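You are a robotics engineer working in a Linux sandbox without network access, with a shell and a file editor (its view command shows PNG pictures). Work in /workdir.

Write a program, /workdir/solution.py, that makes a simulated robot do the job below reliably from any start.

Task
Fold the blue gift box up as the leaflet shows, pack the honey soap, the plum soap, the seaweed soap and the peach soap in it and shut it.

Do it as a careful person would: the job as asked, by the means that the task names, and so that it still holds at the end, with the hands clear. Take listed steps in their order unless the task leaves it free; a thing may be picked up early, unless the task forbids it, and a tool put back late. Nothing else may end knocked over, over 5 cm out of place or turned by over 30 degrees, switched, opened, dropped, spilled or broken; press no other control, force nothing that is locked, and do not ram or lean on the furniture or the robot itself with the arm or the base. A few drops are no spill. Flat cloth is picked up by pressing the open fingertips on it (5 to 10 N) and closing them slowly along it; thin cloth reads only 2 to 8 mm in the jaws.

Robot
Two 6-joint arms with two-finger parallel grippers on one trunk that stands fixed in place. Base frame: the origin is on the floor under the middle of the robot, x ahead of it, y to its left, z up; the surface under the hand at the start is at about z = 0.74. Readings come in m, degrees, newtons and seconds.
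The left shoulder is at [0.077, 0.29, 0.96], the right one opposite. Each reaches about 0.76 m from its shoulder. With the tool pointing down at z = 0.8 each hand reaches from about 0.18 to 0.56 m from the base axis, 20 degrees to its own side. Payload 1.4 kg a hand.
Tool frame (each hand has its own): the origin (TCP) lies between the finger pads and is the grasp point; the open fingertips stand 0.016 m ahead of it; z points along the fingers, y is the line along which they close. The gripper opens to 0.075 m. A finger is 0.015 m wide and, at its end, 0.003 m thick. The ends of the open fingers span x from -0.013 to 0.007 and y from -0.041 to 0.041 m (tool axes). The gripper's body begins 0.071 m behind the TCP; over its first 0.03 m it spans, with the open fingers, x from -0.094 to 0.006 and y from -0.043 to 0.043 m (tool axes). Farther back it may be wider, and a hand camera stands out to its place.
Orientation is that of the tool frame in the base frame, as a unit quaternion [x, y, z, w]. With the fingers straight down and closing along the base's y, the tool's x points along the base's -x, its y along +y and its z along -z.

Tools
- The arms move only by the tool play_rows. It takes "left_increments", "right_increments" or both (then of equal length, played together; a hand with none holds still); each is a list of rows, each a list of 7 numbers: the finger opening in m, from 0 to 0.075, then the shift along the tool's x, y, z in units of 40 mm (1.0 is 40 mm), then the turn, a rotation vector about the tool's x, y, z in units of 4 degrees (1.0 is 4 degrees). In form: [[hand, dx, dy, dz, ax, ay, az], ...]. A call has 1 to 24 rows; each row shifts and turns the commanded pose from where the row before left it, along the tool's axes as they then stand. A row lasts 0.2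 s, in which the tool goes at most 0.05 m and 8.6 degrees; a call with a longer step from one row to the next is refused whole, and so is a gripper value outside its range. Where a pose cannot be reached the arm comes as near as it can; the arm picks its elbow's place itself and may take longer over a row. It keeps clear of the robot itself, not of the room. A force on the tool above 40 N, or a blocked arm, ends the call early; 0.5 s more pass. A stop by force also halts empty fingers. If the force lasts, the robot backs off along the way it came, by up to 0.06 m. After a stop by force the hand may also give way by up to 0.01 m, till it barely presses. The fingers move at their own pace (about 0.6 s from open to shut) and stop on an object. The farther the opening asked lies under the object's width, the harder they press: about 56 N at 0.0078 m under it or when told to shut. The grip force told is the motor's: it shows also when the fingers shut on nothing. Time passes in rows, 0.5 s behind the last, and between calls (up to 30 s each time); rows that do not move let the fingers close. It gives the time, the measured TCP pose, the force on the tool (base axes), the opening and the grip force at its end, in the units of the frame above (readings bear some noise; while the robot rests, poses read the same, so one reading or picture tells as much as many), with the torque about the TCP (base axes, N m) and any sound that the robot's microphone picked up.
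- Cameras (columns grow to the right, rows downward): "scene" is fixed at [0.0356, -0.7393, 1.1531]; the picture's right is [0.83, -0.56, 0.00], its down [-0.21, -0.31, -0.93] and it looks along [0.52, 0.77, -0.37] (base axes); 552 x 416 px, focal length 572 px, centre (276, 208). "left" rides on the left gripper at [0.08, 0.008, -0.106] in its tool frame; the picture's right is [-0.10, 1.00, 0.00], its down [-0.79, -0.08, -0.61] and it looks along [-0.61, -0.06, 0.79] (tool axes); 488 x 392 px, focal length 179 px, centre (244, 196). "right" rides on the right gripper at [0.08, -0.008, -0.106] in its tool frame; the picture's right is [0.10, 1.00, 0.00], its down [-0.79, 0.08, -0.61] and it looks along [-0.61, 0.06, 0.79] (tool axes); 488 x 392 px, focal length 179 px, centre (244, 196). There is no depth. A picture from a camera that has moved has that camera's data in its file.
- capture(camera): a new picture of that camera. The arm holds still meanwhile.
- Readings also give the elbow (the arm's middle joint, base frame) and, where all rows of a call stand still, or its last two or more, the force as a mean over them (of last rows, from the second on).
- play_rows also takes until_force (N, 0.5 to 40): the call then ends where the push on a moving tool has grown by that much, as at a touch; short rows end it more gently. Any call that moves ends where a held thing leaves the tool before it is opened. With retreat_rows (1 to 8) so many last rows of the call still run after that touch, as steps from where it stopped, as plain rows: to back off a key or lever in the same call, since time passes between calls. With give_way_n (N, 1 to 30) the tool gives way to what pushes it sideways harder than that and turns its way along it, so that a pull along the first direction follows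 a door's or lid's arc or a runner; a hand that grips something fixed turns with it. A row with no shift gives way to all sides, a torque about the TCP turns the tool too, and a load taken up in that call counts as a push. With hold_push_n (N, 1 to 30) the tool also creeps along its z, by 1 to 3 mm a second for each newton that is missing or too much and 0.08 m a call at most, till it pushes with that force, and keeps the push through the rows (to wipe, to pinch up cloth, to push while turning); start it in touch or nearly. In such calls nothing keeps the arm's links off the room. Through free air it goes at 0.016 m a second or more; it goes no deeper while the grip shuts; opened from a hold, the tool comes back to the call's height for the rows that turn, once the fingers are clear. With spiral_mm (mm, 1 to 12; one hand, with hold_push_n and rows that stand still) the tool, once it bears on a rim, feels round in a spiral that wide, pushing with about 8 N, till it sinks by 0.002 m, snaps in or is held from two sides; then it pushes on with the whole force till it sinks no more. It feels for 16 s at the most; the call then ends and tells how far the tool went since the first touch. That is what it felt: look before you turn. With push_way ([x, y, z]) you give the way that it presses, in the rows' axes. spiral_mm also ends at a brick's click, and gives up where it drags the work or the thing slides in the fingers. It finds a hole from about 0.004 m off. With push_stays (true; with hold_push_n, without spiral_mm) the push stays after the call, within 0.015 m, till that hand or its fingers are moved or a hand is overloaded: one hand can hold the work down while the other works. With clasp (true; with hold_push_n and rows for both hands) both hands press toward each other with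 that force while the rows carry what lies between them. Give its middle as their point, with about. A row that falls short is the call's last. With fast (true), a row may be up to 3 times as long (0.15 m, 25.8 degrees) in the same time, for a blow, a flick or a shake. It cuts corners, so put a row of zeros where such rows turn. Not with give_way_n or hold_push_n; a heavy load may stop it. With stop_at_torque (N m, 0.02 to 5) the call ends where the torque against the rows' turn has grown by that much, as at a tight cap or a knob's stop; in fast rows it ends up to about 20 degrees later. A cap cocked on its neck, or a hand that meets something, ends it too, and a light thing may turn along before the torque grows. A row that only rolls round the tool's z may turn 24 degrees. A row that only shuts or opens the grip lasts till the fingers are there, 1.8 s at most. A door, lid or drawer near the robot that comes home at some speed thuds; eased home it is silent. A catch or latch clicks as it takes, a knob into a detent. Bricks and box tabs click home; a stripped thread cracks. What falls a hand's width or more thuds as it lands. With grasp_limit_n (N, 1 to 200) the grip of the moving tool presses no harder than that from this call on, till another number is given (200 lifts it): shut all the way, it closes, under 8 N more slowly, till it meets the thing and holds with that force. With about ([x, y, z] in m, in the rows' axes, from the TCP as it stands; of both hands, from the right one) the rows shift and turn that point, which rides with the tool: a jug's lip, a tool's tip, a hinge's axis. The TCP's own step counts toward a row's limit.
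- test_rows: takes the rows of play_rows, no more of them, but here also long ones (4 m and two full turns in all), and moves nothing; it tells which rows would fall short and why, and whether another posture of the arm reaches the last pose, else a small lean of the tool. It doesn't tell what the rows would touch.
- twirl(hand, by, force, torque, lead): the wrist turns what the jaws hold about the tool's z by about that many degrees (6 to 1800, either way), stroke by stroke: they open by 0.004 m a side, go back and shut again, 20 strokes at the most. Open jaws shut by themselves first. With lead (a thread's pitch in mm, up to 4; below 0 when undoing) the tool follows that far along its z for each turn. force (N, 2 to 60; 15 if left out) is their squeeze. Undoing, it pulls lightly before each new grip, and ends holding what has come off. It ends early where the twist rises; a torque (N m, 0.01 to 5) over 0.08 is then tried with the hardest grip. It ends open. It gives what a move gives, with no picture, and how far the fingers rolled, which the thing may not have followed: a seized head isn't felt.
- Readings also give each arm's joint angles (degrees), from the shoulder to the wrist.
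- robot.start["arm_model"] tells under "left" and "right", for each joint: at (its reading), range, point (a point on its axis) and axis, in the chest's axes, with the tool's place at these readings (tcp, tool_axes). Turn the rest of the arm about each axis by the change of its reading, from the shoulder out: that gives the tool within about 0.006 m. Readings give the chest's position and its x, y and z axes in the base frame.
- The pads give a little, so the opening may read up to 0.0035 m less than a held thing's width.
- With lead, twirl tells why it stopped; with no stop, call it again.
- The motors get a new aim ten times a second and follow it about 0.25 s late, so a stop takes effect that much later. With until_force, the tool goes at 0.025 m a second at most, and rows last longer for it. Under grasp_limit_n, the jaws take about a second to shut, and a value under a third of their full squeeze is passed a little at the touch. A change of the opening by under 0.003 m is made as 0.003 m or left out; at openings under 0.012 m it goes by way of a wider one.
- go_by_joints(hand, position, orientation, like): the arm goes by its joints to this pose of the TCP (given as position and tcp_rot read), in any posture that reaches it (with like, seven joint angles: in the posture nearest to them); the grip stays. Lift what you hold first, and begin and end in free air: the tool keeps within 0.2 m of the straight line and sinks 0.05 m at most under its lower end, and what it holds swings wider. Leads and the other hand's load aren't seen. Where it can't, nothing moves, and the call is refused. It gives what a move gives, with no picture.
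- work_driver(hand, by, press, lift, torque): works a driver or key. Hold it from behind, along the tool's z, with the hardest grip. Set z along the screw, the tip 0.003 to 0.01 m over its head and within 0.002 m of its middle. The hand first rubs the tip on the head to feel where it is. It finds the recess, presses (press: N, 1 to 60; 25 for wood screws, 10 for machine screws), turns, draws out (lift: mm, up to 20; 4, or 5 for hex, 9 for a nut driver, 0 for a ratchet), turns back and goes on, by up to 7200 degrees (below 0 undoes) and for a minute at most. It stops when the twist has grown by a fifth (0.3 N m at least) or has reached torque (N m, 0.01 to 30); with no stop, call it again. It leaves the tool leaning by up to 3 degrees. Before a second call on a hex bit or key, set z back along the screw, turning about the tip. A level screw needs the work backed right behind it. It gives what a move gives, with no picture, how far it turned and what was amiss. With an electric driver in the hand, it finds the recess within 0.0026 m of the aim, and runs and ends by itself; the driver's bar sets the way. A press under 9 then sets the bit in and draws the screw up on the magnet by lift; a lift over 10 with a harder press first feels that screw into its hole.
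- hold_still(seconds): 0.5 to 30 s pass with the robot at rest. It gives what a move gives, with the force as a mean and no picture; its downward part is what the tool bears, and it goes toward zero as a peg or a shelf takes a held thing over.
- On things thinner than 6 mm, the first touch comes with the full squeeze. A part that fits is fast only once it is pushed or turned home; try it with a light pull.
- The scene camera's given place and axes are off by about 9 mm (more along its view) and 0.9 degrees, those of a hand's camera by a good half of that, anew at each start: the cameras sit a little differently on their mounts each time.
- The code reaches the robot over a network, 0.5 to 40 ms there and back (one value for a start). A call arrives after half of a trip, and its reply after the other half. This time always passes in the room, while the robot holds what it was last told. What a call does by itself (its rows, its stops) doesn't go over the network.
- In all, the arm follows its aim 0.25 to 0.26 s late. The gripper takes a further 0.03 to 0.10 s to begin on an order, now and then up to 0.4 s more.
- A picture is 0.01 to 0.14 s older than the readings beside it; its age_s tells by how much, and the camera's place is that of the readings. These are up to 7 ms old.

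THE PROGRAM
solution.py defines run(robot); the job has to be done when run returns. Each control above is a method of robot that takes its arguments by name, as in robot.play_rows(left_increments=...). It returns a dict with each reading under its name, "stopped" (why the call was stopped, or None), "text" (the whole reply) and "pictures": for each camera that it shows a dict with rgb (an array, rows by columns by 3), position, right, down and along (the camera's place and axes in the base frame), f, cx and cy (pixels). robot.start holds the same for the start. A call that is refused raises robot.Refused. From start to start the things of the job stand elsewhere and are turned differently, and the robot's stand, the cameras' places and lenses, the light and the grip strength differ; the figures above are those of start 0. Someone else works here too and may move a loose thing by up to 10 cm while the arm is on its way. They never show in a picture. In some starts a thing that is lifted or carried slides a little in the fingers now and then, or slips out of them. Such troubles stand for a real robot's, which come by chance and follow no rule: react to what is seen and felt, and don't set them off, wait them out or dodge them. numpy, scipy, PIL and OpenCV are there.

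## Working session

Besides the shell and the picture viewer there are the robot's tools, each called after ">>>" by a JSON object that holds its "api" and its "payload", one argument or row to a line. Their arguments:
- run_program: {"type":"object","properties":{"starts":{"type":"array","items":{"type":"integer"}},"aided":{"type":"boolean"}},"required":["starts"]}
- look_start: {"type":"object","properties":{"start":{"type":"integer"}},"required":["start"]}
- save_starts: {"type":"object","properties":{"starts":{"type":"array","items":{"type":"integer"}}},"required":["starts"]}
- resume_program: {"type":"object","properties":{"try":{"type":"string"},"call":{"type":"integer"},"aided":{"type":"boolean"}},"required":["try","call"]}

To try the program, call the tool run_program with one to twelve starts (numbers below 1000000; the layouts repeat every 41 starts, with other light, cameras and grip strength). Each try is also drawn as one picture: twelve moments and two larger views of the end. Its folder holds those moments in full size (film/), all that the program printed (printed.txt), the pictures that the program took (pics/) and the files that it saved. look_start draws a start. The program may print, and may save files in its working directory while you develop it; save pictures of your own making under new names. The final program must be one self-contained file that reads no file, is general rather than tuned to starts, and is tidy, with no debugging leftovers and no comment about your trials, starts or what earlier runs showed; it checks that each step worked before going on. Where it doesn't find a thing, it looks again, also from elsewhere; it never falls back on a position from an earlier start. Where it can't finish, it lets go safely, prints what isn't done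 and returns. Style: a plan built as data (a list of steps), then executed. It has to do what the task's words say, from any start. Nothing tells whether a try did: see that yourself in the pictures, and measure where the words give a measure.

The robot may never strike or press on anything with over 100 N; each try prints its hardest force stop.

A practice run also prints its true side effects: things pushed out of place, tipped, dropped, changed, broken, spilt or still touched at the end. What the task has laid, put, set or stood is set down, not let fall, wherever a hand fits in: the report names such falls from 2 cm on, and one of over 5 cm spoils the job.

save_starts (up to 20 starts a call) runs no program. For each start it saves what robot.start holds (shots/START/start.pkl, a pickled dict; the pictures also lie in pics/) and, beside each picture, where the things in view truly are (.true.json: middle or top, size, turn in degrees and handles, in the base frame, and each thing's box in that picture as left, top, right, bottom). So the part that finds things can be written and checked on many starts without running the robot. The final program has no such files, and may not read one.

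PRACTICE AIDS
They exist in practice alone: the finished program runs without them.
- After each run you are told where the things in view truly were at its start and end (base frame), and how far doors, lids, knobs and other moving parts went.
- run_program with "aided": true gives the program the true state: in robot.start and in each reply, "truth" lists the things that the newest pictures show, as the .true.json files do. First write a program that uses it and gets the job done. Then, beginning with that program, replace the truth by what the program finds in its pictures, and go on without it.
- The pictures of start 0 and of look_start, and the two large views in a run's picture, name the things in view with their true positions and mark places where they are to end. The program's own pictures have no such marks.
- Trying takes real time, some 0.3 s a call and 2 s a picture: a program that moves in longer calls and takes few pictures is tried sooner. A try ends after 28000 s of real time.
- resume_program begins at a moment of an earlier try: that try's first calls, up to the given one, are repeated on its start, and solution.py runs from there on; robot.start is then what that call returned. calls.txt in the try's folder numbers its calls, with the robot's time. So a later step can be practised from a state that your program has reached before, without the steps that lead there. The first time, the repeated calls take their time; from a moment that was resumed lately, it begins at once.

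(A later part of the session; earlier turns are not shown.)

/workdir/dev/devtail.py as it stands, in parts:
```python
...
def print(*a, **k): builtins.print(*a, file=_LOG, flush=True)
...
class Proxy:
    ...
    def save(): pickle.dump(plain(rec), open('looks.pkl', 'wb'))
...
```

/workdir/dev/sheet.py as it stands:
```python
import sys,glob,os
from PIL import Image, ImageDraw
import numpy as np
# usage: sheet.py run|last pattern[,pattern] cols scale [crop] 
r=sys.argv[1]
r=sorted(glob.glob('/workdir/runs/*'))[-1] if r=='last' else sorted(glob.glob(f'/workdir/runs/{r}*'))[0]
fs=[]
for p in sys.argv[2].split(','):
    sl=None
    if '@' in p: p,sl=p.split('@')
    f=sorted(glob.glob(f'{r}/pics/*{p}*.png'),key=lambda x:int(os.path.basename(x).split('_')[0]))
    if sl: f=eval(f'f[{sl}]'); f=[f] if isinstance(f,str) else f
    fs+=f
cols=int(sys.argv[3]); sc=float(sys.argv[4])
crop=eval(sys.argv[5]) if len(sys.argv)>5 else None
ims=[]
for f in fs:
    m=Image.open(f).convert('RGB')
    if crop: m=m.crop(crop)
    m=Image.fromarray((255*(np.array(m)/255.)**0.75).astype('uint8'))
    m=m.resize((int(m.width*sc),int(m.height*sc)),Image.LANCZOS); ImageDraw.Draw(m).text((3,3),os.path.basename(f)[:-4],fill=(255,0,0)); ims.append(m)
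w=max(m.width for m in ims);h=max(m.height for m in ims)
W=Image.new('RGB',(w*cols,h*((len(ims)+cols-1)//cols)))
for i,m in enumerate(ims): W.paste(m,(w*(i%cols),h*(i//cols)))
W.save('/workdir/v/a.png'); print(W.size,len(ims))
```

View /workdir/v/a.png

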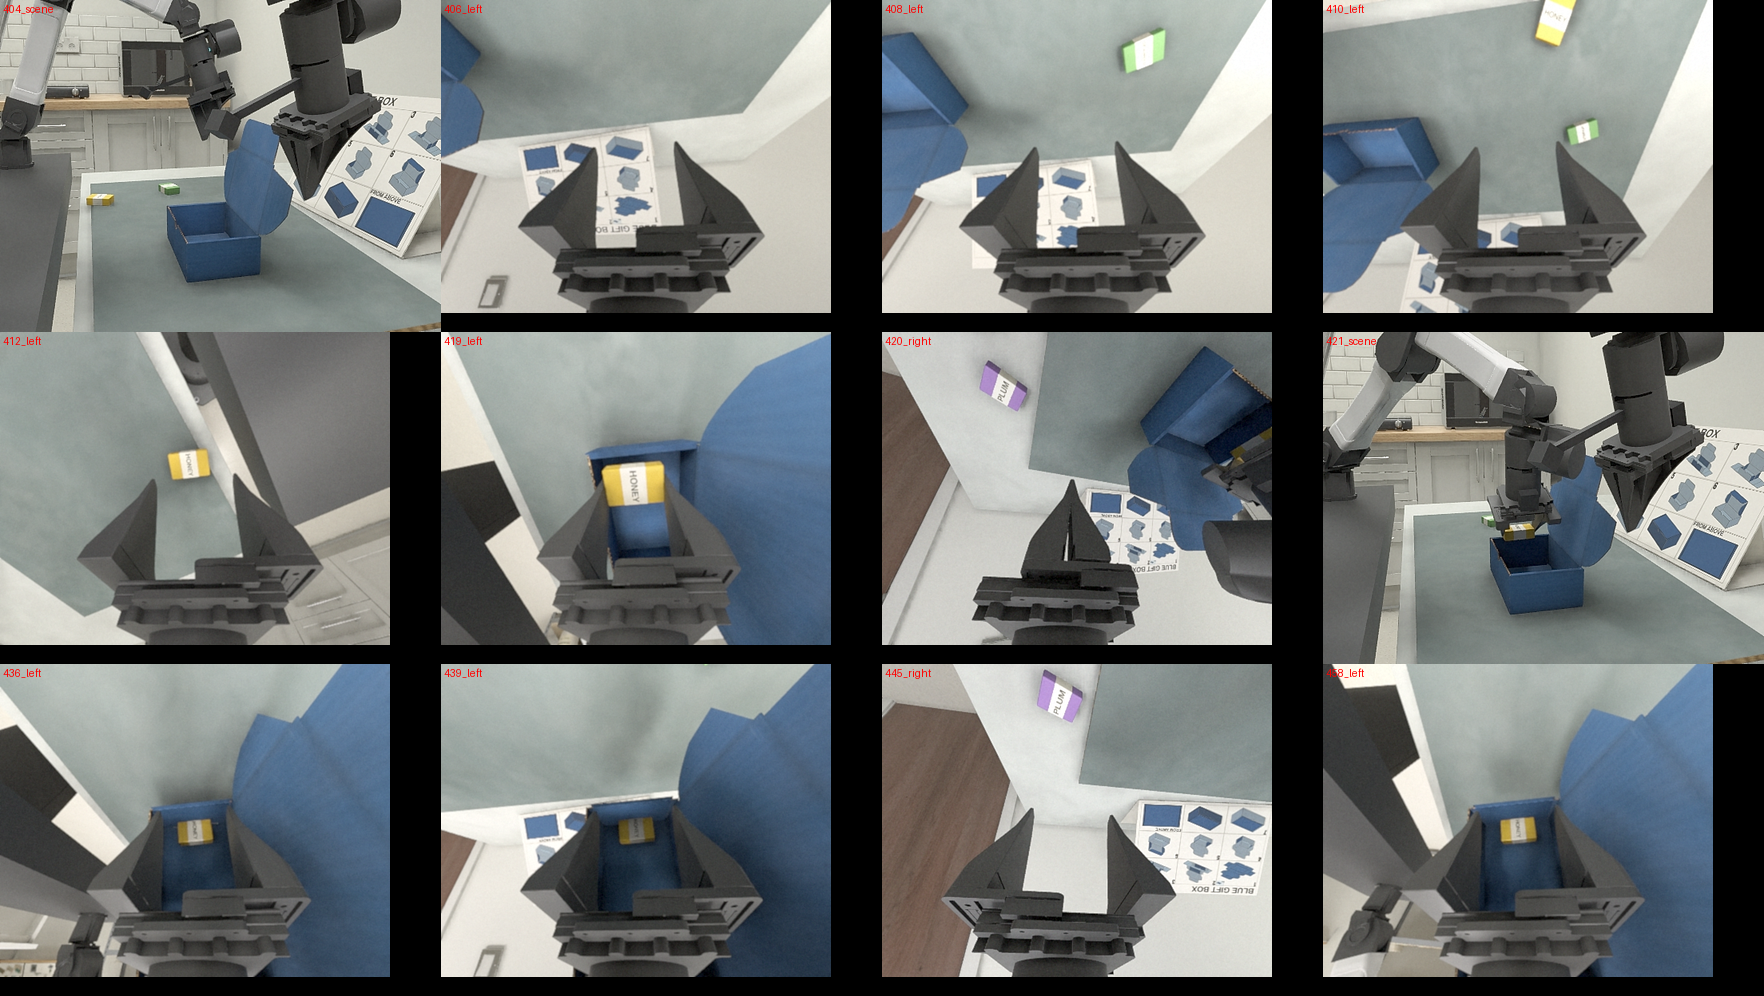

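```bash
cd /workdir; cat dev/mk.py; cat dev/devtail.py; cat dev/L; cat dev/S; cat dev/F
```

```text
"""mk.py [try step] [stop=N] [first=N] [watch=a,b|a-b] [help=0]: builds the development solution.py"""
import sys, glob, pickle, base64, os, zlib
a = [x for x in sys.argv[1:] if '=' not in x]; kw = dict(x.split('=') for x in sys.argv[1:] if '=' in x)
sts = []
for name, k in zip(a[::2], a[1::2]):
    for d in ([sorted(glob.glob('/workdir/runs/*'))[-1]] if name == 'last' else sorted(glob.glob('/workdir/runs/%s' % name) or glob.glob('/workdir/runs/%s*' % name))):
        st = pickle.load(open(d + '/states.pkl', 'rb')).get(int(k))
        if st: sts.append(st); print('resume', os.path.basename(d), 'call', st['n'])
state = base64.b64encode(zlib.compress(pickle.dumps(sts))).decode() if sts else ''
parts = kw.get('parts', 'core,model,vision,steps').split(',')
watch = [k for w in kw.get('watch', '').split(',') if w for k in range(int(w.split('-')[0]), int(w.split('-')[-1]) + 1)]
src = ''.join(open('/workdir/dev/%s.py' % p).read() for p in parts + ['devtail']) + '\nSTATE = %r\nSTOP = %s\nFIRST = %s\nWATCH = %s\nHELP = %s\nSPLIT = %s\nCAM = %r\n' % (state, kw.get('stop', 99), kw.get('first'), watch, kw.get('help', 0), kw.get('split', 0), kw.get('cam'))
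src += 'RETRY = %s\nFORCE = [%s]\n' % (kw.get('retry', 1), kw.get('force', ''))
compile(src, 's', 'exec'); open('/workdir/solution.py', 'w').write(src)


# ---------------------------------------------------------------- development only
import builtins, zlib, pickle, base64, traceback, sys, time
np.set_printoptions(precision=4, suppress=True, linewidth=200)
_LOG = open('log.txt', 'w')
def print(*a, **k): builtins.print(*a, file=_LOG, flush=True)
def fold_name(k): return k.replace(' wall top', ' top').replace(' wall', '').replace('lid wing', 'wing').replace('lid tuck', 'tuck').replace('tuck flap', 'tuck')
def short(k): return {'back': 'B', 'front': 'F', 'lid': 'L', 'tuck': 'T'}.get(k) or ''.join(w[0] for w in k.split())
class Proxy:
    def __init__(s, r, n): s._r = r; s.n = n; s.start = r.start; s.Refused = r.Refused; s.T = {}; s.note(r.start)
    def note(s, rep):
        for t in rep.get('truth', []) or []: s.T[fold_name(t['name'].replace('blue gift ', '').replace('box ', ''))] = {**t, 'n': s.n}
        for l in rep['text'].split('\n'):
            if not l.startswith(('t:', 'left_', 'right_', 'chest', 'taken', 'left joints allow', 'right joints allow', 'every row', 'stops so far')): print('   NOTE', s.n, l[:150])
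    def __getattr__(s, k):
        def call(**a):
            rep = getattr(s._r, k)(**a); s.n += 1; s.note(rep); return rep
        return call
def truth_folds(r, fresh=3): return {k: t['now'] for k, t in r.T.items() if 'now' in t and t['n'] > r.n - fresh}
def plain(o):
    if isinstance(o, Way): return ('Way', plain(vars(o)))
    if isinstance(o, dict): return {k: plain(v) for k, v in o.items()}
    if isinstance(o, np.ndarray): return ('arr', o.tolist())
    if isinstance(o, (list, tuple)): return (type(o).__name__, [plain(v) for v in o])
    if isinstance(o, np.generic): return o.item()
    return o
def unplain(o):
    if isinstance(o, dict): return {k: unplain(v) for k, v in o.items()}
    if isinstance(o, tuple): return Way(**unplain(o[1])) if o[0] == 'Way' else np.array(o[1]) if o[0] == 'arr' else {'list': list, 'tuple': tuple}[o[0]](unplain(v) for v in o[1])
    return o
def push_of(self, hand):
    """The force of the tool, from how far its joints trail their aim."""
    arm, q = self.arm[hand], self.joints(hand)
    a, A, points, axes = arm.forward(q)
    (p, R), (told_p, told_R) = self.reading(hand), self.told[hand]
    lag = np.radians(arm.inverse(a + told_p - p, told_R @ R.T @ A, q)[0] - q)
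    weight = vec(1, 1, 1, 4, 4, 4)
    levers = np.cross(axes, a + A @ self.way[hand].at - points)
    return np.linalg.lstsq(levers * weight[:, None], weight * JOINT_STIFFNESS * lag, rcond=None)[0]
def caller():
    f = sys._getframe(2)
    while f.f_code.co_name in ('move', 'arc', 'clicked', '<genexpr>', 'pinch', 'logged_move', 'logged_look'): f = f.f_back
    return '%s:%d' % (f.f_code.co_name, f.f_lineno)
def readings(rep): return {a: b for a, b in rep.items() if a not in ('pictures', 'truth', 'arm_model', 'text')}
def instrument(job, r):
    rig, move, look, view = job.rig, job.rig.move, job.look, job.view; rec = dict(views={}, looks=[], model=r.start['arm_model'])
    def save(): pickle.dump(plain(rec), open('looks.pkl', 'wb'))
    def logged_move(ways, **k):
        n = max(len(w) if isinstance(w, list) else 1 for w in ways.values())
        if job.k in WATCH and SPLIT and n > 1 and not all(isinstance(w, list) and w[0] is w[-1] for w in ways.values()):
            for i in range(n): logged_move({h: w[min(i, len(w) - 1)] if isinstance(w, list) else w for h, w in ways.items()}, **k)
            return
        try: move(ways, **k)
        finally:
            who, seen = caller(), ''
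            if job.k in WATCH and r.T:
                old = rec.get('old', {}); cams = (CAM or 'scene').split(','); [r.capture(camera=c) for c in cams]; b = r.T['box']
                seen = ' '.join('%s=%.1f' % (short(a), v) for a, v in truth_folds(r, len(cams)).items() if abs(v - old.get(a, 0)) > 0.7) + ' box %s %s %s' % (b['centre'][:2], b['yaw'] + 90, b['tilt'] or ''); rec['old'] = {**old, **{a: v for a, v in truth_folds(r, len(cams)).items() if abs(v - old.get(a, 0)) > 0.7}}
            print('  m#%d' % r.n, who, *['%s %s e%s F%s g%.1f/%.1f' % (h[0], (job.local(rig.way[h].p) * 1000).round().astype(int), ((rig.point(h) - rig.way[h].p) * 1000).round().astype(int), push_of(rig, h).round().astype(int), rig.opening(h) * 1000, rig.last[h + '_gripper_force']) for h in ways], seen)
    def logged_view(camera):
        v = view(camera); pic = rig.last['pictures'][camera]; cv2.imwrite('v%d.png' % r.n, pic['rgb'][..., ::-1], [cv2.IMWRITE_PNG_COMPRESSION, 1])
        rec['views'][r.n] = dict(camera=camera, last=readings(rig.last), pic={k: x for k, x in pic.items() if k != 'rgb'}, errors=dict(job.sight.errors), T=dict(r.T), k=job.k); return v
    def logged_look(folds=(), **k):
        S = job.sight; before = S.box.copy(); t0 = time.process_time(); views = None
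        try: views = look(folds, **k); return views
        finally:
            T = truth_folds(r); rec['looks'].append(dict(n=r.n, k=job.k, who=caller(), before=before, after=S.box.copy(), folds=dict(folds), options=k, truth=T, box=r.T.get('box'))); save()
            bad = {a: v for a, v in T.items() if a in FOLDS and abs(S[a] - v) > 5}; e = ''
            if r.T:
                b = r.T['box']; d = S.box[:3] - (*b['centre'][:2], b['yaw'] + 90); d[2] = wrap(d[2]); e = '%s%s' % ((d * (1000, 1000, 1)).round(1), ' TILT %s' % b['tilt'] if b['tilt'] else '')
            c = S.support(views).sum(1) if views else (1, 0)
            print('  L#%d t%.0f' % (r.n, rig.last['t']), caller(), '(%.0f %.0f %.1f)' % (*S.box[:2] * 1000, wrap(S.box[2])), e, 'q%.2f/%d' % (c[1] / max(c[0], 1), c[0]), *['%s=%.0f' % (short(a), S[a]) for a in dict(folds)], *['!%s %.0f/%.0f' % (short(a), S[a], v) for a, v in bad.items()])
            if HELP:
                for a, v in bad.items():
                    if abs(S[a] - v) > 9: S[a] = v
    rig.move, job.look, job.view = logged_move, logged_look, logged_view
    return save
def run(robot):
    st = min(map(unplain, pickle.loads(zlib.decompress(base64.b64decode(STATE)))), key=lambda st: abs(st['last']['t'] - robot.start['t']) + 100 * sum(np.linalg.norm(vec(*st['last'][h + '_position']) - robot.start[h + '_position']) for h in HANDS)) if STATE else None
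    r = Proxy(robot, st['n'] if st else 0)
    if st: r.start = {**st['last'], 'arm_model': st['model'], 'pictures': {}}; r.T = st['T']
    job = Job(r); g = job.rig; states = {}; first = 0
    if st:
        g.told, g.way, g.q = st['rig']; g.wanted = {h: (*g.told[h], g.way[h]) for h in HANDS}; vars(job).update(st['job']); vars(job.sight).update(st['sight']); first = st['k'] if FIRST is None else FIRST
        for h in HANDS: g.arm[h].errors = job.sight.errors[h][6:]
    save = instrument(job, r)
    class Stop(BaseException): pass
    skipping = [first > 0]
    def wrapped(k, action, again=False):
        def call(job, *args):
            if skipping[0] and k < first: return
            skipping[0] = False; job.k = k
            if not again and k not in states:
                states[k] = plain(dict(n=r.n, k=k, last={**readings(g.last), 'text': ''}, model=r.start['arm_model'], T=r.T, rig=(g.told, g.way, g.q), sight=vars(job.sight), job={a: b for a, b in vars(job).items() if a not in ('rig', 'sight', 'look', 'view')}))
                pickle.dump(states, open('states.pkl', 'wb')); save()
            if k >= STOP: raise Stop
            print('STEP', k, '+' * again + action.__name__, *args, '#%d' % r.n)
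            try: action(job, *args)
            except Exception as e:
                print('FAILED', repr(e), ''.join(traceback.format_exc().splitlines(True)[1:-1]) if not isinstance(e, Trouble) else [(f.name, f.lineno) for f in traceback.extract_tb(e.__traceback__)[1:-1]][:2])
                if not isinstance(e, Trouble): raise Stop
                if r.T or not RETRY:
                    for c in CAMERAS: job.view(c)
                    print('  END #%d' % r.n, ' '.join('%s=%.0f' % (short(a), v) for a, v in truth_folds(r).items() if abs(v) > 1), r.T and [r.T['box'][a] for a in ('centre', 'yaw', 'tilt')]); save()
                if RETRY: raise
                raise Stop
            if k in FORCE: FORCE.remove(k); raise Trouble('forced')
            if action is survey: print('  far %.3f' % job.far, *[job.sight.errors[h][6:].round(1) for h in HANDS])
            if action is pack and r.T:
                t, b = r.T[args[0] + ' soap'], r.T['box']; print('  soap', ((vec(*t['centre']) - vec(*b['centre'][:2], BOARD)) @ rz(b['yaw'] + 90) * 1000).round(), wrap(2 * (t['yaw'] - b['yaw'] - 90)) / 2, t['tilt'])
        return call
    k = 0
    try:
        for step in PLAN:
            dev = Step(step.name, [(wrapped(k + i, a[0]), *a[1:]) for i, a in enumerate(step.actions)], [(wrapped(k, a[0], True), *a[1:]) for a in step.again]); k += len(step.actions)
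            if not carry_out(job, dev): print('GAVE UP', step.name); break
        else: print('DONE all t%.0f #%d' % (g.last['t'], r.n))
    except Stop: print('DONE', job.k, 't%.0f' % g.last['t'])
    save()
#!/bin/bash
# L run [pattern to drop]: the log without the moves; L run a b: all lines of steps a..b
for d in /workdir/runs/$1*; do echo "== $(basename $d)"
if [ -z "$2" ]; then grep -v '^  m#' $d/log.txt | grep -v 'stops so far' | cut -c1-170
else awk -v a=$2 -v b=${3:-$2} '/^STEP/{k=$2} k>=a&&k<=b' $d/log.txt | grep -v 'stops so far' | cut -c1-190; fi; done
#!/usr/bin/env python
"""S run: one compact line of key results per try, then its anomalies"""
import sys,glob,re
for d in sorted(glob.glob('/workdir/runs/%s*'%sys.argv[1])):
    L=open(d+'/log.txt').read().split('\n'); out=[]; odd=[]; k=0
    for l in L:
        if l.startswith('STEP'): k=int(l.split()[1]); out.append([k,0,''])
        elif l.startswith('  L#'):
            out[-1][1]+=1; t=l.split(' q')[1].split(' !'); out[-1][2]=','.join(t[0].split()[1:]).replace('=','')
            for b in t[1:]:
                n,v=b.split()[0],b.split()[1].split('/')
                if abs(float(v[0])-float(v[1]))>9: odd.append('%d:%s'%(k,b.replace(' ','')))
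            if float(t[0][:4])<.72: odd.append('%d:q%s'%(k,t[0][:4]))
            if 'TILT' in l: odd.append('%d:TILT%s'%(k,l.split('TILT ')[1].split()[0]))
        elif 'stops so far' in l or "'forced'" in l: pass
        elif 'leant on' in l: odd.append('%d:leant'%k)
        elif 'passed its limit' in l: odd.append('%d:STOP'%k)
        elif 'NOTE' in l and 'click' not in l and 'held thing' not in l: odd.append('%d:%s'%(k,l.strip()[5:90]))
        elif 'NOTE' in l and 'click' in l: out[-1][2]+='c'*l.count('click')
        elif l.startswith('  soap'): out[-1][2]=re.sub(r'\s+',',',l[7:].replace('.]',']').replace('. ',' ').replace('[ ','['))
        elif l.startswith(('FAILED','DONE','  END','GAVE','While')): odd.append('\n    %d:%s'%(k,l.strip()[:230]))
    print('==',d.split('/')[-1],' '.join('%d%s:%s'%(k,'x%d'%n if n>1 else '',v) for k,n,v in out if (v or n>1)))
    print('   ',' '.join(dict.fromkeys(odd)))
#!/bin/bash
cd /workdir; cat dev/core.py dev/model.py dev/vision.py dev/steps.py > solution.py; python -m py_compile solution.py && wc -l solution.py
```

```bash
cd /workdir; cat dev/core.py dev/model.py
```

```text
import math
import re
from collections import namedtuple
from contextlib import suppress

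import cv2
import numpy as np
from scipy.spatial.transform import Rotation


def vec(*a):
    return np.array(a, float)


def rot(axis, deg):
    x, y, z = np.asarray(axis, float) / np.linalg.norm(axis)
    k = np.array([[0, -z, y], [z, 0, -x], [-y, x, 0]])
    return np.eye(3) + sin(deg) * k + (1 - cos(deg)) * k @ k


def sin(deg):
    return math.sin(math.radians(deg))


def cos(deg):
    return math.cos(math.radians(deg))


def rx(deg):
    return rot((1, 0, 0), deg)


def ry(deg):
    return rot((0, 1, 0), deg)


def rz(deg):
    return rot((0, 0, 1), deg)


def rotvec(R):
    return Rotation.from_matrix(R).as_rotvec()


def turned(v):
    return Rotation.from_rotvec(v).as_matrix()


def angle_between(A, B):
    return np.degrees(np.linalg.norm(rotvec(A.T @ B)))


def wrap(deg):
    return (deg + 180) % 360 - 180


BOARD, TABLE = 0.749, 0.74
HANDS = ('left', 'right')
SIDE = {'left': 1, 'right': -1}
OTHER = {'left': 'right', 'right': 'left'}
DOWN = np.diag([-1.0, 1.0, -1.0])
TIP = vec(0.002, 0, 0.016)
BULK = np.array([(-0.094, 0.047, -0.071), (-0.094, -0.047, -0.071), (0.1, 0.02, -0.1), (0.1, -0.02, -0.1)])
STAND = vec(0.17, 0, 0.885)
JOINTS = [0, 1, 3, 4, 5, 6]
JOINT_STIFFNESS = vec(80, 80, 80, 11, 10, 10)


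class Trouble(Exception):
    """A move or a step did not go as planned."""


class FellShort(Trouble):
    """A move ended where the arm would have met the robot itself."""


class Arm:
    """Kinematics of one arm."""

    def __init__(self, model, chest, chest_axes):
        self.at = np.array(model['at'])[JOINTS]
        self.range = np.array(model['range'])[JOINTS]
        self.point = np.array(model['point'])[JOINTS] @ chest_axes + chest
        self.axis = np.array(model['axis'])[JOINTS] @ chest_axes
        self.axis /= np.linalg.norm(self.axis, axis=1)[:, None]
        self.tcp = np.array(model['tcp']) @ chest_axes + chest
        self.axes = Rotation.from_matrix((np.array(model['tool_axes']) @ chest_axes).T).as_matrix()
        self.errors = np.zeros(7)

    def error_shares(self, q):
        """How the arm's errors (six joint offsets and the shoulder's sag) add to each joint's reading."""
        points = self.forward(q)[2]
        return np.c_[np.eye(6), np.eye(6)[1] * (np.linalg.norm((points[4] - points[1])[:2]) - 0.28)]

    def error(self, q):
        return self.error_shares(q) @ self.errors

    def forward(self, q):
        R, t, points, axes = np.eye(3), np.zeros(3), [], []
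        for point, axis, angle in zip(self.point, self.axis, q - self.at):
            points.append(R @ point + t)
            axes.append(R @ axis)
            turn = rot(axis, angle)
            t = t + R @ (point - turn @ point)
            R = R @ turn
        return R @ self.tcp + t, R @ self.axes, np.array(points), np.array(axes)

    def limits(self):
        return self.range[:, 0] + self.errors[:6], self.range[:, 1] + self.errors[:6]

    def inverse(self, p, R, q):
        for _ in range(60):
            at, axes_at, points, axes = self.forward(q)
            error = np.r_[p - at, 0.2 * rotvec(R @ axes_at.T)]
            if np.linalg.norm(error) < 5e-5:
                break
            J = np.r_[np.cross(axes, at - points).T, 0.2 * axes.T]
            step = np.degrees(np.linalg.solve(J.T @ J + 1e-4 * np.eye(6), J.T @ error))
            q = np.clip(q + step * min(1, 15 / abs(step).max()), *self.limits())
        return q, np.linalg.norm(error)


class Way:
    """A waypoint: the tool's point `at` goes to p, turned as R, with that opening, pushing with `push`."""

    def __init__(self, p, R, grip=0.0, at=TIP, push=(0, 0, 0)):
        self.p, self.R, self.grip = np.array(p, float), R, grip
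        self.at, self.push = np.array(at, float), np.array(push, float)

    def but(self, shift=(0, 0, 0), **changes):
        return Way(**{**vars(self), 'p': self.p + shift, **changes})

    def toward(self, end, part):
        p = self.p + self.R @ (end.at - self.at)
        return Way(p + part * (end.p - p), self.R @ turned(part * rotvec(self.R.T @ end.R)),
                   end.grip, end.at, self.push + part * (end.push - self.push))

    def gentle(self, end, part):
        """How much of the way one row may cover, so that the fingers come down slowly on the box and the board."""
        start, here, last = (self.toward(end, f).height() for f in (0, part, 1))
        return np.interp(here, (0.02, 0.04, 0.085, 0.13), (0.005, 0.011, 0.012, 0.04)) / max(start - last, 1e-6)

    def height(self):
        tips = [TIP + (0, side * self.grip / 2, 0) - self.at for side in (-1, 1)]
        return min((self.p + self.R @ tip)[2] for tip in tips) - BOARD


class Rig:
    """Moves both hands through waypoints and keeps track of what they were told."""

    def __init__(self, robot):
        self.robot, self.last = robot, robot.start
        chest, axes = np.array(self.last['chest position']), np.array(self.last['chest axes'])
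        self.arm = {h: Arm(self.last['arm_model'][h], chest, axes) for h in HANDS}
        self.told, self.wanted, self.way, self.q = {}, {}, {}, {}
        self.working, self.clicks, self.jolts = HANDS, 0, 0
        for hand in HANDS:
            self.sync(hand, min(0.075, self.opening(hand)))

    def reading(self, hand):
        return np.array(self.last[hand + '_position']), Rotation.from_quat(self.last[hand + '_tcp_rot']).as_matrix()

    def joints(self, hand):
        return np.array(self.last[hand + '_joint angles'])[JOINTS]

    def pose(self, hand):
        """The tool's place and axes, then the joints' points and axes, with the arm's errors made up for."""
        arm, q = self.arm[hand], self.joints(hand)
        return arm.forward(q + arm.error(q))

    def opening(self, hand):
        return self.last[hand + '_grip_width']

    def point(self, hand):
        p, R = self.pose(hand)[:2]
        return p + R @ self.way[hand].at

    def measured(self, hand, grip):
        p, R = self.pose(hand)[:2]
        return Way(p + R @ TIP, R, grip)

    def sync(self, hand, grip):
        self.told[hand], self.q[hand], self.way[hand] = self.reading(hand), self.joints(hand), self.measured(hand, grip)
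        self.wanted[hand] = *self.told[hand], self.way[hand]

    def regain(self, hand):
        """In free air: goes on from the reading, if it has come apart from what the hand was told."""
        (p, R), (at, axes) = self.told[hand], self.reading(hand)
        if np.linalg.norm(p - at) > 0.008 or angle_between(R, axes) > 3:
            self.sync(hand, self.way[hand].grip)

    def margin(self, hand, ways):
        """What the arm has to spare at these waypoints: degrees in the joints, millimetres to the robot's own stand."""
        arm, q, spare = self.arm[hand], self.arm[hand].at, 90
        for way in ways:
            q, error = arm.inverse(way.p - way.R @ way.at, way.R, q)
            low, high = arm.limits()
            p, R, joints, _ = arm.forward(q)
            body = np.r_[p + BULK @ R.T, joints[3:] - (0.045, 0, 0.045)]
            spare = min(spare, -1000 * error if error > 1e-3 else np.minimum(q - low, high - q).min(),
                        1000 * (body - STAND)[:, ::2].max(1).min())
        return spare

    def aim(self, hand, way):
        """The place and axes to ask for, so that the soft joints push as the waypoint says, and that waypoint."""
        arm = self.arm[hand]
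        q, error = arm.inverse(way.p - way.R @ way.at, way.R, self.q[hand])
        if error > 1e-3:
            raise Trouble('the %s hand cannot reach %s' % (hand, way.p.round(3)))
        self.q[hand] = q
        points, axes = arm.forward(q)[2:]
        return (*arm.forward(q - arm.error(q) + np.degrees(np.cross(axes, way.p - points) @ way.push / JOINT_STIFFNESS))[:2], way)

    def divide(self, now, ways, step=0.03, turn=8, newton=3.0):
        """The aims, row by row, from now through lists of waypoints. step, turn and newton limit the change per row."""
        aims = []
        for k in range(max(map(len, ways.values()))):
            ends = {h: w[min(k, len(w) - 1)] for h, w in ways.items()}
            count = 1
            for h, end in ends.items():
                start = now[h].toward(end, 0)
                count = max(count, np.linalg.norm(end.p - start.p) / step, angle_between(start.R, end.R) / turn,
                            np.linalg.norm(end.push - start.push) / newton)
            count, done = math.ceil(count - 1e-6), 0.0
            while done < 1 - 1e-6:
                done = min(1.0, done + min(1 / count, *(now[h].gentle(end, done) for h, end in ends.items())))
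                aims.append({h: self.aim(h, now[h].toward(end, done)) for h, end in ends.items()})
            now = ends
        return aims

    def move(self, ways, squeeze=None, **limits):
        """Takes the hands through their waypoints, side by side. squeeze limits their grip from now on."""
        ways = {h: w if isinstance(w, list) else [w] for h, w in ways.items()}
        aims, options = self.divide(self.way, ways, **limits), {'grasp_limit_n': squeeze} if squeeze else {}
        self.way, self.working, self.jolts = {**self.way, **{h: w[-1] for h, w in ways.items()}}, tuple(ways), 0
        while aims:
            aims, options = self.play(aims, options), {}

    def play(self, aims, options):
        """Plays one call's worth of rows toward these aims and returns the aims that are left."""
        rows, reached, before = {h: [] for h in aims[0]}, [0], []
        while reached[-1] < len(aims) and len(reached) <= 24:
            before.append((dict(self.told), dict(self.wanted)))
            aim = aims[reached[-1]]
            parts = math.ceil(max(max(1, np.linalg.norm(p - self.told[h][0]) / 0.048, angle_between(self.told[h][1], R) / 8.4)
                                  for h, (p, R, _) in aim.items()))
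            for h, (p, R, way) in aim.items():
                at, axes = self.told[h]
                shift, spin = (p - at) / parts, rotvec(axes.T @ R) / parts
                rows[h].append([float(way.grip), *(axes.T @ shift / 0.04), *(np.degrees(spin) / 4)])
                self.told[h] = at + shift, axes @ turned(spin)
            reached.append(reached[-1] + (parts == 1))
            self.wanted.update(aim if parts == 1 else {})
        try:
            self.last = self.robot.play_rows(**{h + '_increments': r for h, r in rows.items()}, **options)
        except self.robot.Refused as refusal:
            self.fall_back(*before[0])
            raise Trouble('a move was refused: %s' % refusal)
        self.clicks += self.last['text'].count('click')
        if stop := self.last['stopped']:
            row = re.search(r'row (\d+)', stop)
            played = min(reached[int(row.group(1)) if row else -1], len(aims) - 1)
            return self.take_up(stop, [{**self.wanted, **aim} for aim in aims[played:]])
        if short := re.search(r'out of reach\D*(\d+)', self.last['text']):
            self.fall_back(*before[int(short.group(1)) - 1])
            raise FellShort('a move fell short')
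        return aims[reached[-1]:]

    def fall_back(self, told, wanted):
        self.told, self.wanted, self.way = told, wanted, {h: way for h, (_, _, way) in wanted.items()}

    def take_up(self, stop, aims):
        """Card that leaves the fingers, or a jolt under a firm push, stops the hands for nothing: then they go on."""
        self.told = {h: self.reading(h) for h in HANDS}
        if 'held thing' in stop:
            return aims
        ways = {h: way for h, (_, _, way) in aims[0].items()}
        self.jolts += 1
        if 'force' in stop and self.jolts <= 3 and any(np.linalg.norm(way.push) > 10 for way in ways.values()):
            return self.divide({h: self.measured(h, ways[h].grip) for h in HANDS}, {h: [ways[h]] for h in HANDS}, 0.005, 2, 2.0) + aims
        for hand in HANDS:
            self.sync(hand, ways[hand].grip)
        raise Trouble('a move ended early: ' + stop)

# The box. Its frame: origin under the middle of the base, x toward the lid, y along the creases of the long walls.
CARD = 0.002
DEPTH, WIDTH, WALL = 0.056, 0.096, 0.06
MIRROR = np.diag([1.0, -1.0, 1.0])
EAR = [(0.057, 0.0935), (0.057, 0.142), (0.062, 0.147), (0.098, 0.147), (0.114, 0.116), (0.115, 0.0935)]


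def both_sides(half):
    return half + [(x, -y) for x, y in reversed(half)]


def make_panels():
    """name: (parent, a point of its crease, the way from the crease into the panel, outline), all as the blank lies flat."""
    panels = {
        'base': (None, (0, 0), (1, 0), both_sides([(-0.056, 0.096), (0.056, 0.096)])),
        'front': ('base', (-0.056, 0), (-1, 0), both_sides([(-0.1156, 0.0935), (-0.056, 0.0935)])),
        'back': ('base', (0.056, 0), (1, 0), both_sides([(0.056, 0.0935), (0.116, 0.0935)])),
        'lid': ('back', (0.116, 0), (1, 0), both_sides([(0.116, 0.0878), (0.2257, 0.0878)])),
        'tuck': ('lid', (0.2257, 0), (1, 0), both_sides([(0.2257, 0.0805), (0.259, 0.0805), (0.273, 0.0745), (0.279, 0.0605)])),
    }
    for side, s in SIDE.items():
        for name, parent, y, outline in (
                ('outer', 'base', 0.096, [(-0.056, 0.096), (-0.056, 0.156), (0.056, 0.156), (0.056, 0.096)]),
                ('top', side + ' outer', 0.156, [(-0.056, 0.156), (-0.056, 0.1606), (0.056, 0.1606), (0.056, 0.156)]),
                ('inner', side + ' top', 0.1606, [(-0.053, 0.1606), (-0.053, 0.2195), (0.053, 0.2195), (0.053, 0.1606)]),
                ('front ear', 'front', 0.0935, [(-x, y) for x, y in EAR]),
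                ('back ear', 'back', 0.0935, EAR),
                ('wing', 'lid', 0.0878, [(0.117, 0.0878), (0.122, 0.101), (0.13, 0.114), (0.145, 0.129), (0.165, 0.141), (0.2, 0.141), (0.2235, 0.0878)])):
            panels[side + ' ' + name] = (parent, (0, s * y), (0, s), [(a, s * b) for a, b in outline])
    return panels


PANELS = make_panels()


def panel_frames(folds):
    """Where each panel stands in the box's frame, as (R, t), with the creases folded by these angles."""
    frames = {}
    for name, (parent, crease, outward, _) in PANELS.items():
        if parent is None:
            frames[name] = np.eye(3), np.zeros(3)
            continue
        R, t = frames[parent]
        point, turn = vec(*crease, CARD / 2), rot((outward[1], -outward[0], 0), folds.get(name, 0))
        frames[name] = R @ turn, t + R @ (point - turn @ point)
    return frames
```

```bash
cd /workdir; for d in runs/122_start*; do python - "$d" <<'E'
import sys,re
d=sys.argv[1]
L=[l.split() for l in open(d+'/calls.txt') if l[0].isdigit()]
s=''.join('c' if l[3]=='capture' else 'p' for l in L)
# after the 3-capture look in stow: count p's until next single capture
print(d[-4:], [len(m.group(1)) for m in re.finditer(r'pcp{6,8}ccc(p+)cp',s)], L[-1][1])
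E
done; python dev/mk.py stop=34 watch=33 cam=left,scene
```

```text
5034 [6] 833.1
5078 [] 824.9
5121 [14] 724.4
5163 [6] 913.9
5190 [] 872.3
5224 [] 876.3
5254 [] 898.3
5292 [6] 832.5
5340 [] 767.7
5391 [6] 780.5
5426 [] 805.5
5493 [] 790.9
```

>>> {"api": "run_program", "payload": {
  "starts": [5121],
  "aided": true
}}

```text
start 5121: the program ran to its end; ended at 623 s after 451 calls; force stops 1, the hardest at 40 N; side effects: gift box front is still touched; gift box back is still touched; gift box right dust is still touched; picture: runs/123_start5121/film.png
truly, at the start (base frame, m): blue gift box middle [0.411, 0.054, 0.75], turned 6.0 degrees; honey soap middle [0.225, 0.357, 0.758], turned -22.0 degrees; blue gift box inside top [0.411, 0.058, 0.751], turned 6.0 degrees; plum soap middle [0.493, -0.205, 0.758], turned 55.0 degrees; seaweed soap middle [0.396, 0.416, 0.758], turned -74.0 degrees; peach soap middle [0.513, -0.126, 0.758], turned 140.0 degrees; blue gift box left lid wing middle [0.285, 0.215, 0.75], turned to 0.0 degrees (shut 90.0, open 0.0); blue gift box lid middle [0.395, 0.224, 0.75], turned to 0.0 degrees (shut 90.0, open 0.0); blue gift box back wall middle [0.403, 0.14, 0.75], turned to -0.0 degrees (shut 90.0, open 0.0); blue gift box left back ear middle [0.285, 0.127, 0.75], turned to 0.0 degrees (shut 90.0, open 0.0); blue gift box tuck flap middle [0.387, 0.305, 0.75], turned to 0.0 degrees (shut 90.0, open 0.0); blue gift box left front ear middle [0.302, -0.041, 0.75], turned to -0.0 degrees (shut 90.0, open 0.0); gift box work board middle [0.428, 0.14, 0.744], turned -90.0 degrees; blue gift box left wall top middle [0.253, 0.039, 0.75], turned to -0.0 degrees (shut 90.0, open 0.0); blue gift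 box left outer wall middle [0.286, 0.042, 0.75], turned to -0.0 degrees (shut 90.0, open 0.0); blue gift box left inner wall middle [0.222, 0.036, 0.75], turned to -0.0 degrees (shut 90.0, open 0.0)
truly, at the end (base frame, m): blue gift box middle [0.407, 0.148, 0.847], turned -61.0 degrees; honey soap middle [0.395, 0.182, 0.784], turned -167.0 degrees; blue gift box inside top [0.411, 0.15, 0.847], turned -61.0 degrees; plum soap middle [0.473, -0.331, 0.749], turned 71.0 degrees; blue gift box left wall top middle [0.38, 0.234, 0.783], turned to 86.8 degrees (shut 90.0, open 0.0); blue gift box lid middle [0.459, 0.267, 0.88], turned to -14.0 degrees (shut 90.0, open 0.0); blue gift box left inner wall middle [0.385, 0.207, 0.774], turned to 93.6 degrees (shut 90.0, open 0.0); blue gift box left outer wall middle [0.384, 0.208, 0.77], turned to 89.6 degrees (shut 90.0, open 0.0); blue gift box back wall middle [0.457, 0.188, 0.852], turned to 88.0 degrees (shut 90.0, open 0.0); blue gift box left back ear middle [0.416, 0.213, 0.768], turned to 89.5 degrees (shut 90.0, open 0.0); blue gift box left lid wing middle [0.439, 0.305, 0.779], turned to 1.2 degrees (shut 90.0, open 0.0); blue gift box left front ear middle [0.353, 0.199, 0.775], turned to 89.5 degrees (shut 90.0, open 0.0); blue gift box front wall middle [0.347, 0.163, 0.865], turned to 87.6 degrees (shut 90.0, open 0.0); blue gift box tuck flap middle [0.469, 0.344, 0.906], turned to -1.2 degrees (shut 90.0, open 0.0); blue gift box right inner wall middle [0.419, 0.146, 0.942], turned to 89.2 degrees (shut 90.0, open 0.0); blue gift box right outer wall middle [0.42, 0.144, 0.947], turned to 89.5 degrees (shut 90.0, open 0.0)
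truly, parts that move: blue gift box left lid wing turns from 90 (shut) to 0 (open) degrees: 0 at the start, 0 to 1.2 on the way, 1.2 at the end; blue gift box lid turns from 90 (shut) to 0 (open) degrees: 0 at the start, -16.2 to 0.1 on the way, -14 at the end; blue gift box back wall turns from 90 (shut) to 0 (open) degrees: -0 at the start, -0.1 to 137.7 on the way, 88 at the end; blue gift box left back ear turns from 90 (shut) to 0 (open) degrees: 0 at the start, -0.9 to 172 on the way, 89.5 at the end; blue gift box tuck flap turns from 90 (shut) to 0 (open) degrees: 0 at the start, -1.3 to 0.1 on the way, -1.2 at the end; blue gift box left front ear turns from 90 (shut) to 0 (open) degrees: -0 at the start, -77.4 to 172 on the way, 89.5 at the end; blue gift box left wall top turns from 90 (shut) to 0 (open) degrees: -0 at the start, -0.3 to 88.1 on the way, 86.8 at the end; blue gift box left outer wall turns from 90 (shut) to 0 (open) degrees: -0 at the start, -0 to 90.5 on the way, 89.6 at the end
```

```bash
cd /workdir; dev/S 123; dev/L 123 32 33; grep -n "far 0" runs/123*/log.txt
```

```text
== 123_start5121 3x9: 4:ri26 5:li26 6:rw40 7:B21,L-0,rw41 8x2:F42 9:B58,L-14,F42,rw41 10x3: 11:F90,lfe-36,rfe-37,B56 13:F92,L-14,rfe92 14:B36,L-12,rbe99 17:F89,L-12,lfe93 18:B35,L-12,lbe88 19:B91,L-13,lbe92 21:L-15,rw-17 22:ro87,rt19,ri110 24:cc 27:lo93,lt18,li108 30:cc 33:[6,36,35],-16.0,69
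    14:rbe99/89 27:li108/119 29:lt19/8 29:li109/131 30:STOP 
    33:DONE 34 t623
== 123_start5121
STEP 32 square_up #358
  m#359 hold_front:1290 l [-56  87  81] e[-4  2 -2] F[ 1 -1  0] g35.2/0.1 
  m#360 hold_front:1291 l [-56  54  44] e[-7  4 -2] F[ 2 -2 -1] g35.2/0.0 
  m#361 hold_front:1292 l [-56  54  44] e[-7  4 -3] F[ 1 -1  0] g1.6/27.0 
  m#362 hold_front:1293 l [-56  54  44] e[-7  4 -3] F[ 1 -1  0] g1.6/26.5 
  m#363 follow:1096 l [-61  50  44] e[-7  2 -4] F[ 1 -1  0] g1.2/26.4 
  m#364 follow:1096 l [-55  49  47] e[-10   4  -5] F[ 1 -1  0] g1.2/26.4 
  m#365 release:1299 l [-51  53  47] e[-11   3  -5] F[ 1 -1  0] g25.2/0.0 
  m#366 back_off:1079 l [-51  93 111] e[-9  3 -7] F[1 0 2] g25.2/0.0 
  m#367 park:1089 l [ 47 240 160] e[-3 -1 -1] F[ 1 -1  0] g0.0/20.3 
  L#370 t583 release:1302 (380 -3 -1.2) [-13.8  -4.2  -0.2] q0.93/866
STEP 33 pack honey #370
  m#373 look_for_soaps:930 l [ 78 315 170] e[-1 -6 -2] F[1 0 0] g75.2/0.1 L=-14.7 lbe=89.5 T=-1.3 lt=87.0 lo=89.6 li=92.3 ro=89.6 rw=-14.9 rt=90.1 box [0.394, 0.001] -1.0 
  m#377 look_for_soaps:930 l [ 18 314 170] e[-4 -3 -2] F[1 0 0] g75.2/0.0  box [0.394, 0.001] -1.0 
  m#381 look_for_soaps:930 l [-61 292 150] e[0 0 6] F[ 0  0 -4] g75.2/0.1 ri=89.2 box [0.394, 0.001] -1.0 
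  m#385 pick:1033 l [-177  353   74] e[-2  4 11] F[  0  -4 -13] g75.2/0.2 B=90.6 F=91.1 box [0.394, 0.001] -1.0 
  m#389 follow:1096 l [-177  351   39] e[-4  7 10] F[  1  -5 -14] g75.2/0.1  box [0.394, 0.001] -1.0 
  m#392 follow:1096 l [-174  346   -4] e[-5 11 11] F[  1  -6 -17] g75.2/0.0  box [0.394, 0.001] -1.0 
  m#395 pick:1049 l [-174  346   -4] e[-6  8 10] F[  1  -5 -16] g53.6/11.5  box [0.394, 0.001] -1.0 
  m#398 pick:1050 l [-174  346   66] e[-6  4  8] F[  1  -4 -10] g53.6/11.5  box [0.394, 0.001] -1.0 
  m#402 stow:1498 l [ 1 62 81] e[-8  3 -6] F[ 1 -1  2] g53.6/12.0  box [0.394, 0.001] -1.0 
  L#405 t605 stow:1502 (381 -3 -1.3) [-13.2  -4.2  -0.3] q0.90/639
  m#408 follow:1096 l [ 1 62 61] e[-8  2 -6] F[ 1 -1  2] g53.6/11.3  box [0.394, 0.001] -1.0 
  m#411 follow:1096 l [ 7 61 40] e[-11   2  -7] F[ 1 -1  2] g53.6/11.8  box [0.394, 0.001] -1.0 
  m#414 lower:1524 l [ 7 61 19] e[-9  1 12] F[ 3  1 -5] g53.6/11.7  box [0.394, 0.001] -1.0 
  m#417 lower:1527 l [ 7 61 40] e[-9  1 -5] F[ 1 -1  1] g53.6/11.4  box [0.394, 0.001] -1.0 
  m#420 lower:1524 l [ 7 53 19] e[-8  4 11] F[ 2  0 -4] g53.6/11.9  box [0.394, 0.001] -1.0 
  m#423 lower:1527 l [ 7 53 40] e[-9  5 -6] F[ 1 -1  2] g53.6/11.3  box [0.394, 0.001] -1.0 
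  m#426 lower:1524 l [ 7 68 19] e[-8 -6  9] F[ 3  2 -4] g53.6/11.7  box [0.393, 0.004] -1.0 
  m#429 lower:1527 l [ 7 68 40] e[-11   0  -9] F[ 1 -1  2] g53.6/11.7  box [0.393, 0.005] -1.0 
  m#432 lower:1524 l [ 7 74 19] e[-10   0  10] F[ 3  1 -4] g53.6/11.5  box [0.393, 0.005] -1.0 
  m#435 lower:1527 l [ 7 74 40] e[-11   1  -9] F[ 1 -1  2] g53.6/11.7  box [0.393, 0.005] -1.0 
  m#438 lower:1524 l [ 7 47 19] e[-9  4 -1] F[ 2 -1  0] g53.6/11.6  box [0.393, 0.005] -1.0 
  m#441 set_down:1061 l [ 7 61 16] e[-8 -7  0] F[ 2  1 -4] g53.6/11.9 F=89.2 box [0.393, 0.005] -2.0 
  m#444 set_down:1064 l [ 7 61 96] e[ -8   2 -13] F[ 1 -2  4] g63.2/0.0 L=-13.9 B=87.9 lfe=89.5 li=93.6 F=87.5 box [0.389, -0.019] -1.0 27
  m#447 stow:1512 l [ -5  20 100] e[ -8   3 -12] F[ 1 -1  3] g63.2/0.0  box [0.372, -0.09] 5.0 71
  m#451 stow:1514 l [-10 250  90] e[-4  4 -3] F[ 1 -1  0] g63.2/0.0 lw=1.2 box [0.407, 0.148] 29.0 69
  soap [ 6. 36. 35.] -16.0 69
DONE 34 t623
10:  far 0.652 [-0.4 -0.8  1.9  0.8 -3.2 -1.8  0.7] [-1.4  0.1  1.1  3.1 -1.8  0.9 -0.8]
```

```bash
cd /workdir; ls runs/123_start5121/pics | grep png | sort -n | tail -42 | tr '\n' ' '; dev/L 123 | grep "L#" | awk '{print $1,$3,$4,$5,$6,$7,$8,$9,$10}' | head -50 | awk '{printf "%s | ", $0; if (NR%2==0) print ""}'
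```

```text
423_left.png 424_scene.png 426_left.png 427_scene.png 429_left.png 430_scene.png 433_left.png 434_scene.png 435_left.png 436_right.png 437_scene.png 439_left.png 440_scene.png 442_left.png 443_scene.png 445_left.png 446_scene.png 448_left.png 449_scene.png 451_left.png 452_scene.png 454_left.png 455_scene.png 457_left.png 458_scene.png 460_left.png 461_scene.png 463_left.png 464_scene.png 466_left.png 467_scene.png 469_left.png 470_scene.png 472_left.png 473_scene.png 475_left.png 476_scene.png 478_left.png 479_scene.png 480_left.png 482_left.png 483_scene.png L#75 drag:912 (387 22 67.1) [-15.1 -3.9 0.1] q0.91/509 | L#80 slide:883 (388 22 66.9) [-13.6 -3. -0.1] q0.96/658 | 
L#86 drag:912 (371 1 29.6) [-17.7 -3.1 0.6] q0.93/464 | L#90 drag:912 (372 4 22.1) [-16. -2.5 0.1] q0.93/449 | 
L#95 slide:883 (373 1 21.6) [-14.2 -4.6 -0.4] q0.97/648 | L#101 drag:912 (371 -1 8.5) [-16.8 -2.6 -0.5] q0.95/568 | 
L#105 drag:912 (371 0 2.9) [-16.5 -2.9 -0.1] q0.94/570 | L#109 drag:912 (372 1 0.8) [-16.5 -2.4 -0.2] q0.95/542 | 
L#114 slide:883 (374 -1 0.8) [-14.6 -4.4 -0.2] q0.96/698 | L#130 pry:1146 (373 -3 0.7) [-16.4 -5.8 -0.3] q0.97/370 | 
L#148 pry:1146 (373 -2 1.0) [-15.6 -5.2 -0. ] | L#166 pry:1146 (375 -2 0.9) [-15.2 -5.1 -0.1] q0.91/527 | 
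L#178 raise_back:1191 (371 -2 -0.7) [-15.9 -2.8 0.3] q0.81/598 | L#188 pinch_front:1223 (376 -2 -0.3) [-13. -4.9 0.7] q0.86/584 | 
L#194 pinch_front:1227 (373 -1 -0.7) [-16.5 -3.9 0.3] q0.82/691 | L#205 fold_back:1246 (377 0 0.7) [-15. -3.6 -0.3] q0.89/1181 | 
L#211 drag:912 (389 -1 -0.3) [-14.7 -3.9 -0.3] q0.88/731 | L#215 drag:912 (384 -0 -0.0) [-18.6 -3.2 -0. ] | 
L#220 slide:883 (388 -1 0.1) [-14.5 -3.8 0.1] q0.89/1082 | L#235 fold_front:1270 (389 -2 0.6) [-15.4 -4.9 -0.4] q0.83/1199 | 
L#249 fold_ear:1338 (384 -1 0.7) [-16.4 -4. -0.3] q0.88/1033 | L#258 fold_ear:1338 (383 -2 0.7) [-15.5 -4. -0.3] q0.85/1061 | 
L#268 release:1302 (385 -2 0.9) [-15.4 -5.2 -0.1] q0.85/777 | L#278 fold_ear:1338 (386 -2 1.1) [-14.2 -4.3 0.1] q0.88/791 | 
L#287 fold_ear:1338 (386 -3 1.0) [-14.3 -4.8 -0. ] | L#294 hold_ear:1362 (382 -2 1.1) [-16.9 -4.3 0.1] q0.84/420 | 
L#300 release:1302 (382 -2 0.7) [-15.7 -4.2 -0.3] q0.88/916 | L#307 flatten_wing:1380 (383 -1 0.1) [-14.6 -2.8 -0.9] q0.85/870 | 
L#314 roll_side:1401 (380 6 -1.6) [-14.4 -2. 0.4] q0.76/386 | L#329 release:1302 (382 6 -0.7) [-14.5 -4.4 0.3] q0.91/558 | 
L#336 roll_side:1401 (382 -1 -0.5) [-14.5 -6.4 0.5] q0.84/276 | L#343 release:1302 (383 -5 -3.1) [-14.3 -6.2 -0.1] q0.89/658 | 
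L#358 release:1302 (384 -4 -8.8) [-14.7 -4.3 0.2] q0.95/938 | L#370 release:1302 (380 -3 -1.2) [-13.8 -4.2 -0.2] q0.93/866 | 
L#405 stow:1502 (381 -3 -1.3) [-13.2 -4.2 -0.3] q0.90/639 | 
```

```bash
cd /workdir; python dev/sheet.py 123_start5121 439_,442_,445_,469_,472_,475_ 3 1.6 "(120,100,370,310)"; cp v/a.png v/b.png;  python dev/sheet.py 123_start5121 440_,443_,446_,470_,473_,476_ 3 2 "(190,170,390,370)"; python -c "
from PIL import Image
a,b=Image.open('/workdir/v/a.png'),Image.open('/workdir/v/b.png');W=Image.new('RGB',(1200,a.height+b.height));W.paste(b,(0,0));W.paste(a,(0,b.height));W.save('/workdir/v/a.png')"
```

```text
(1200, 672) 6
(1200, 800) 6
```

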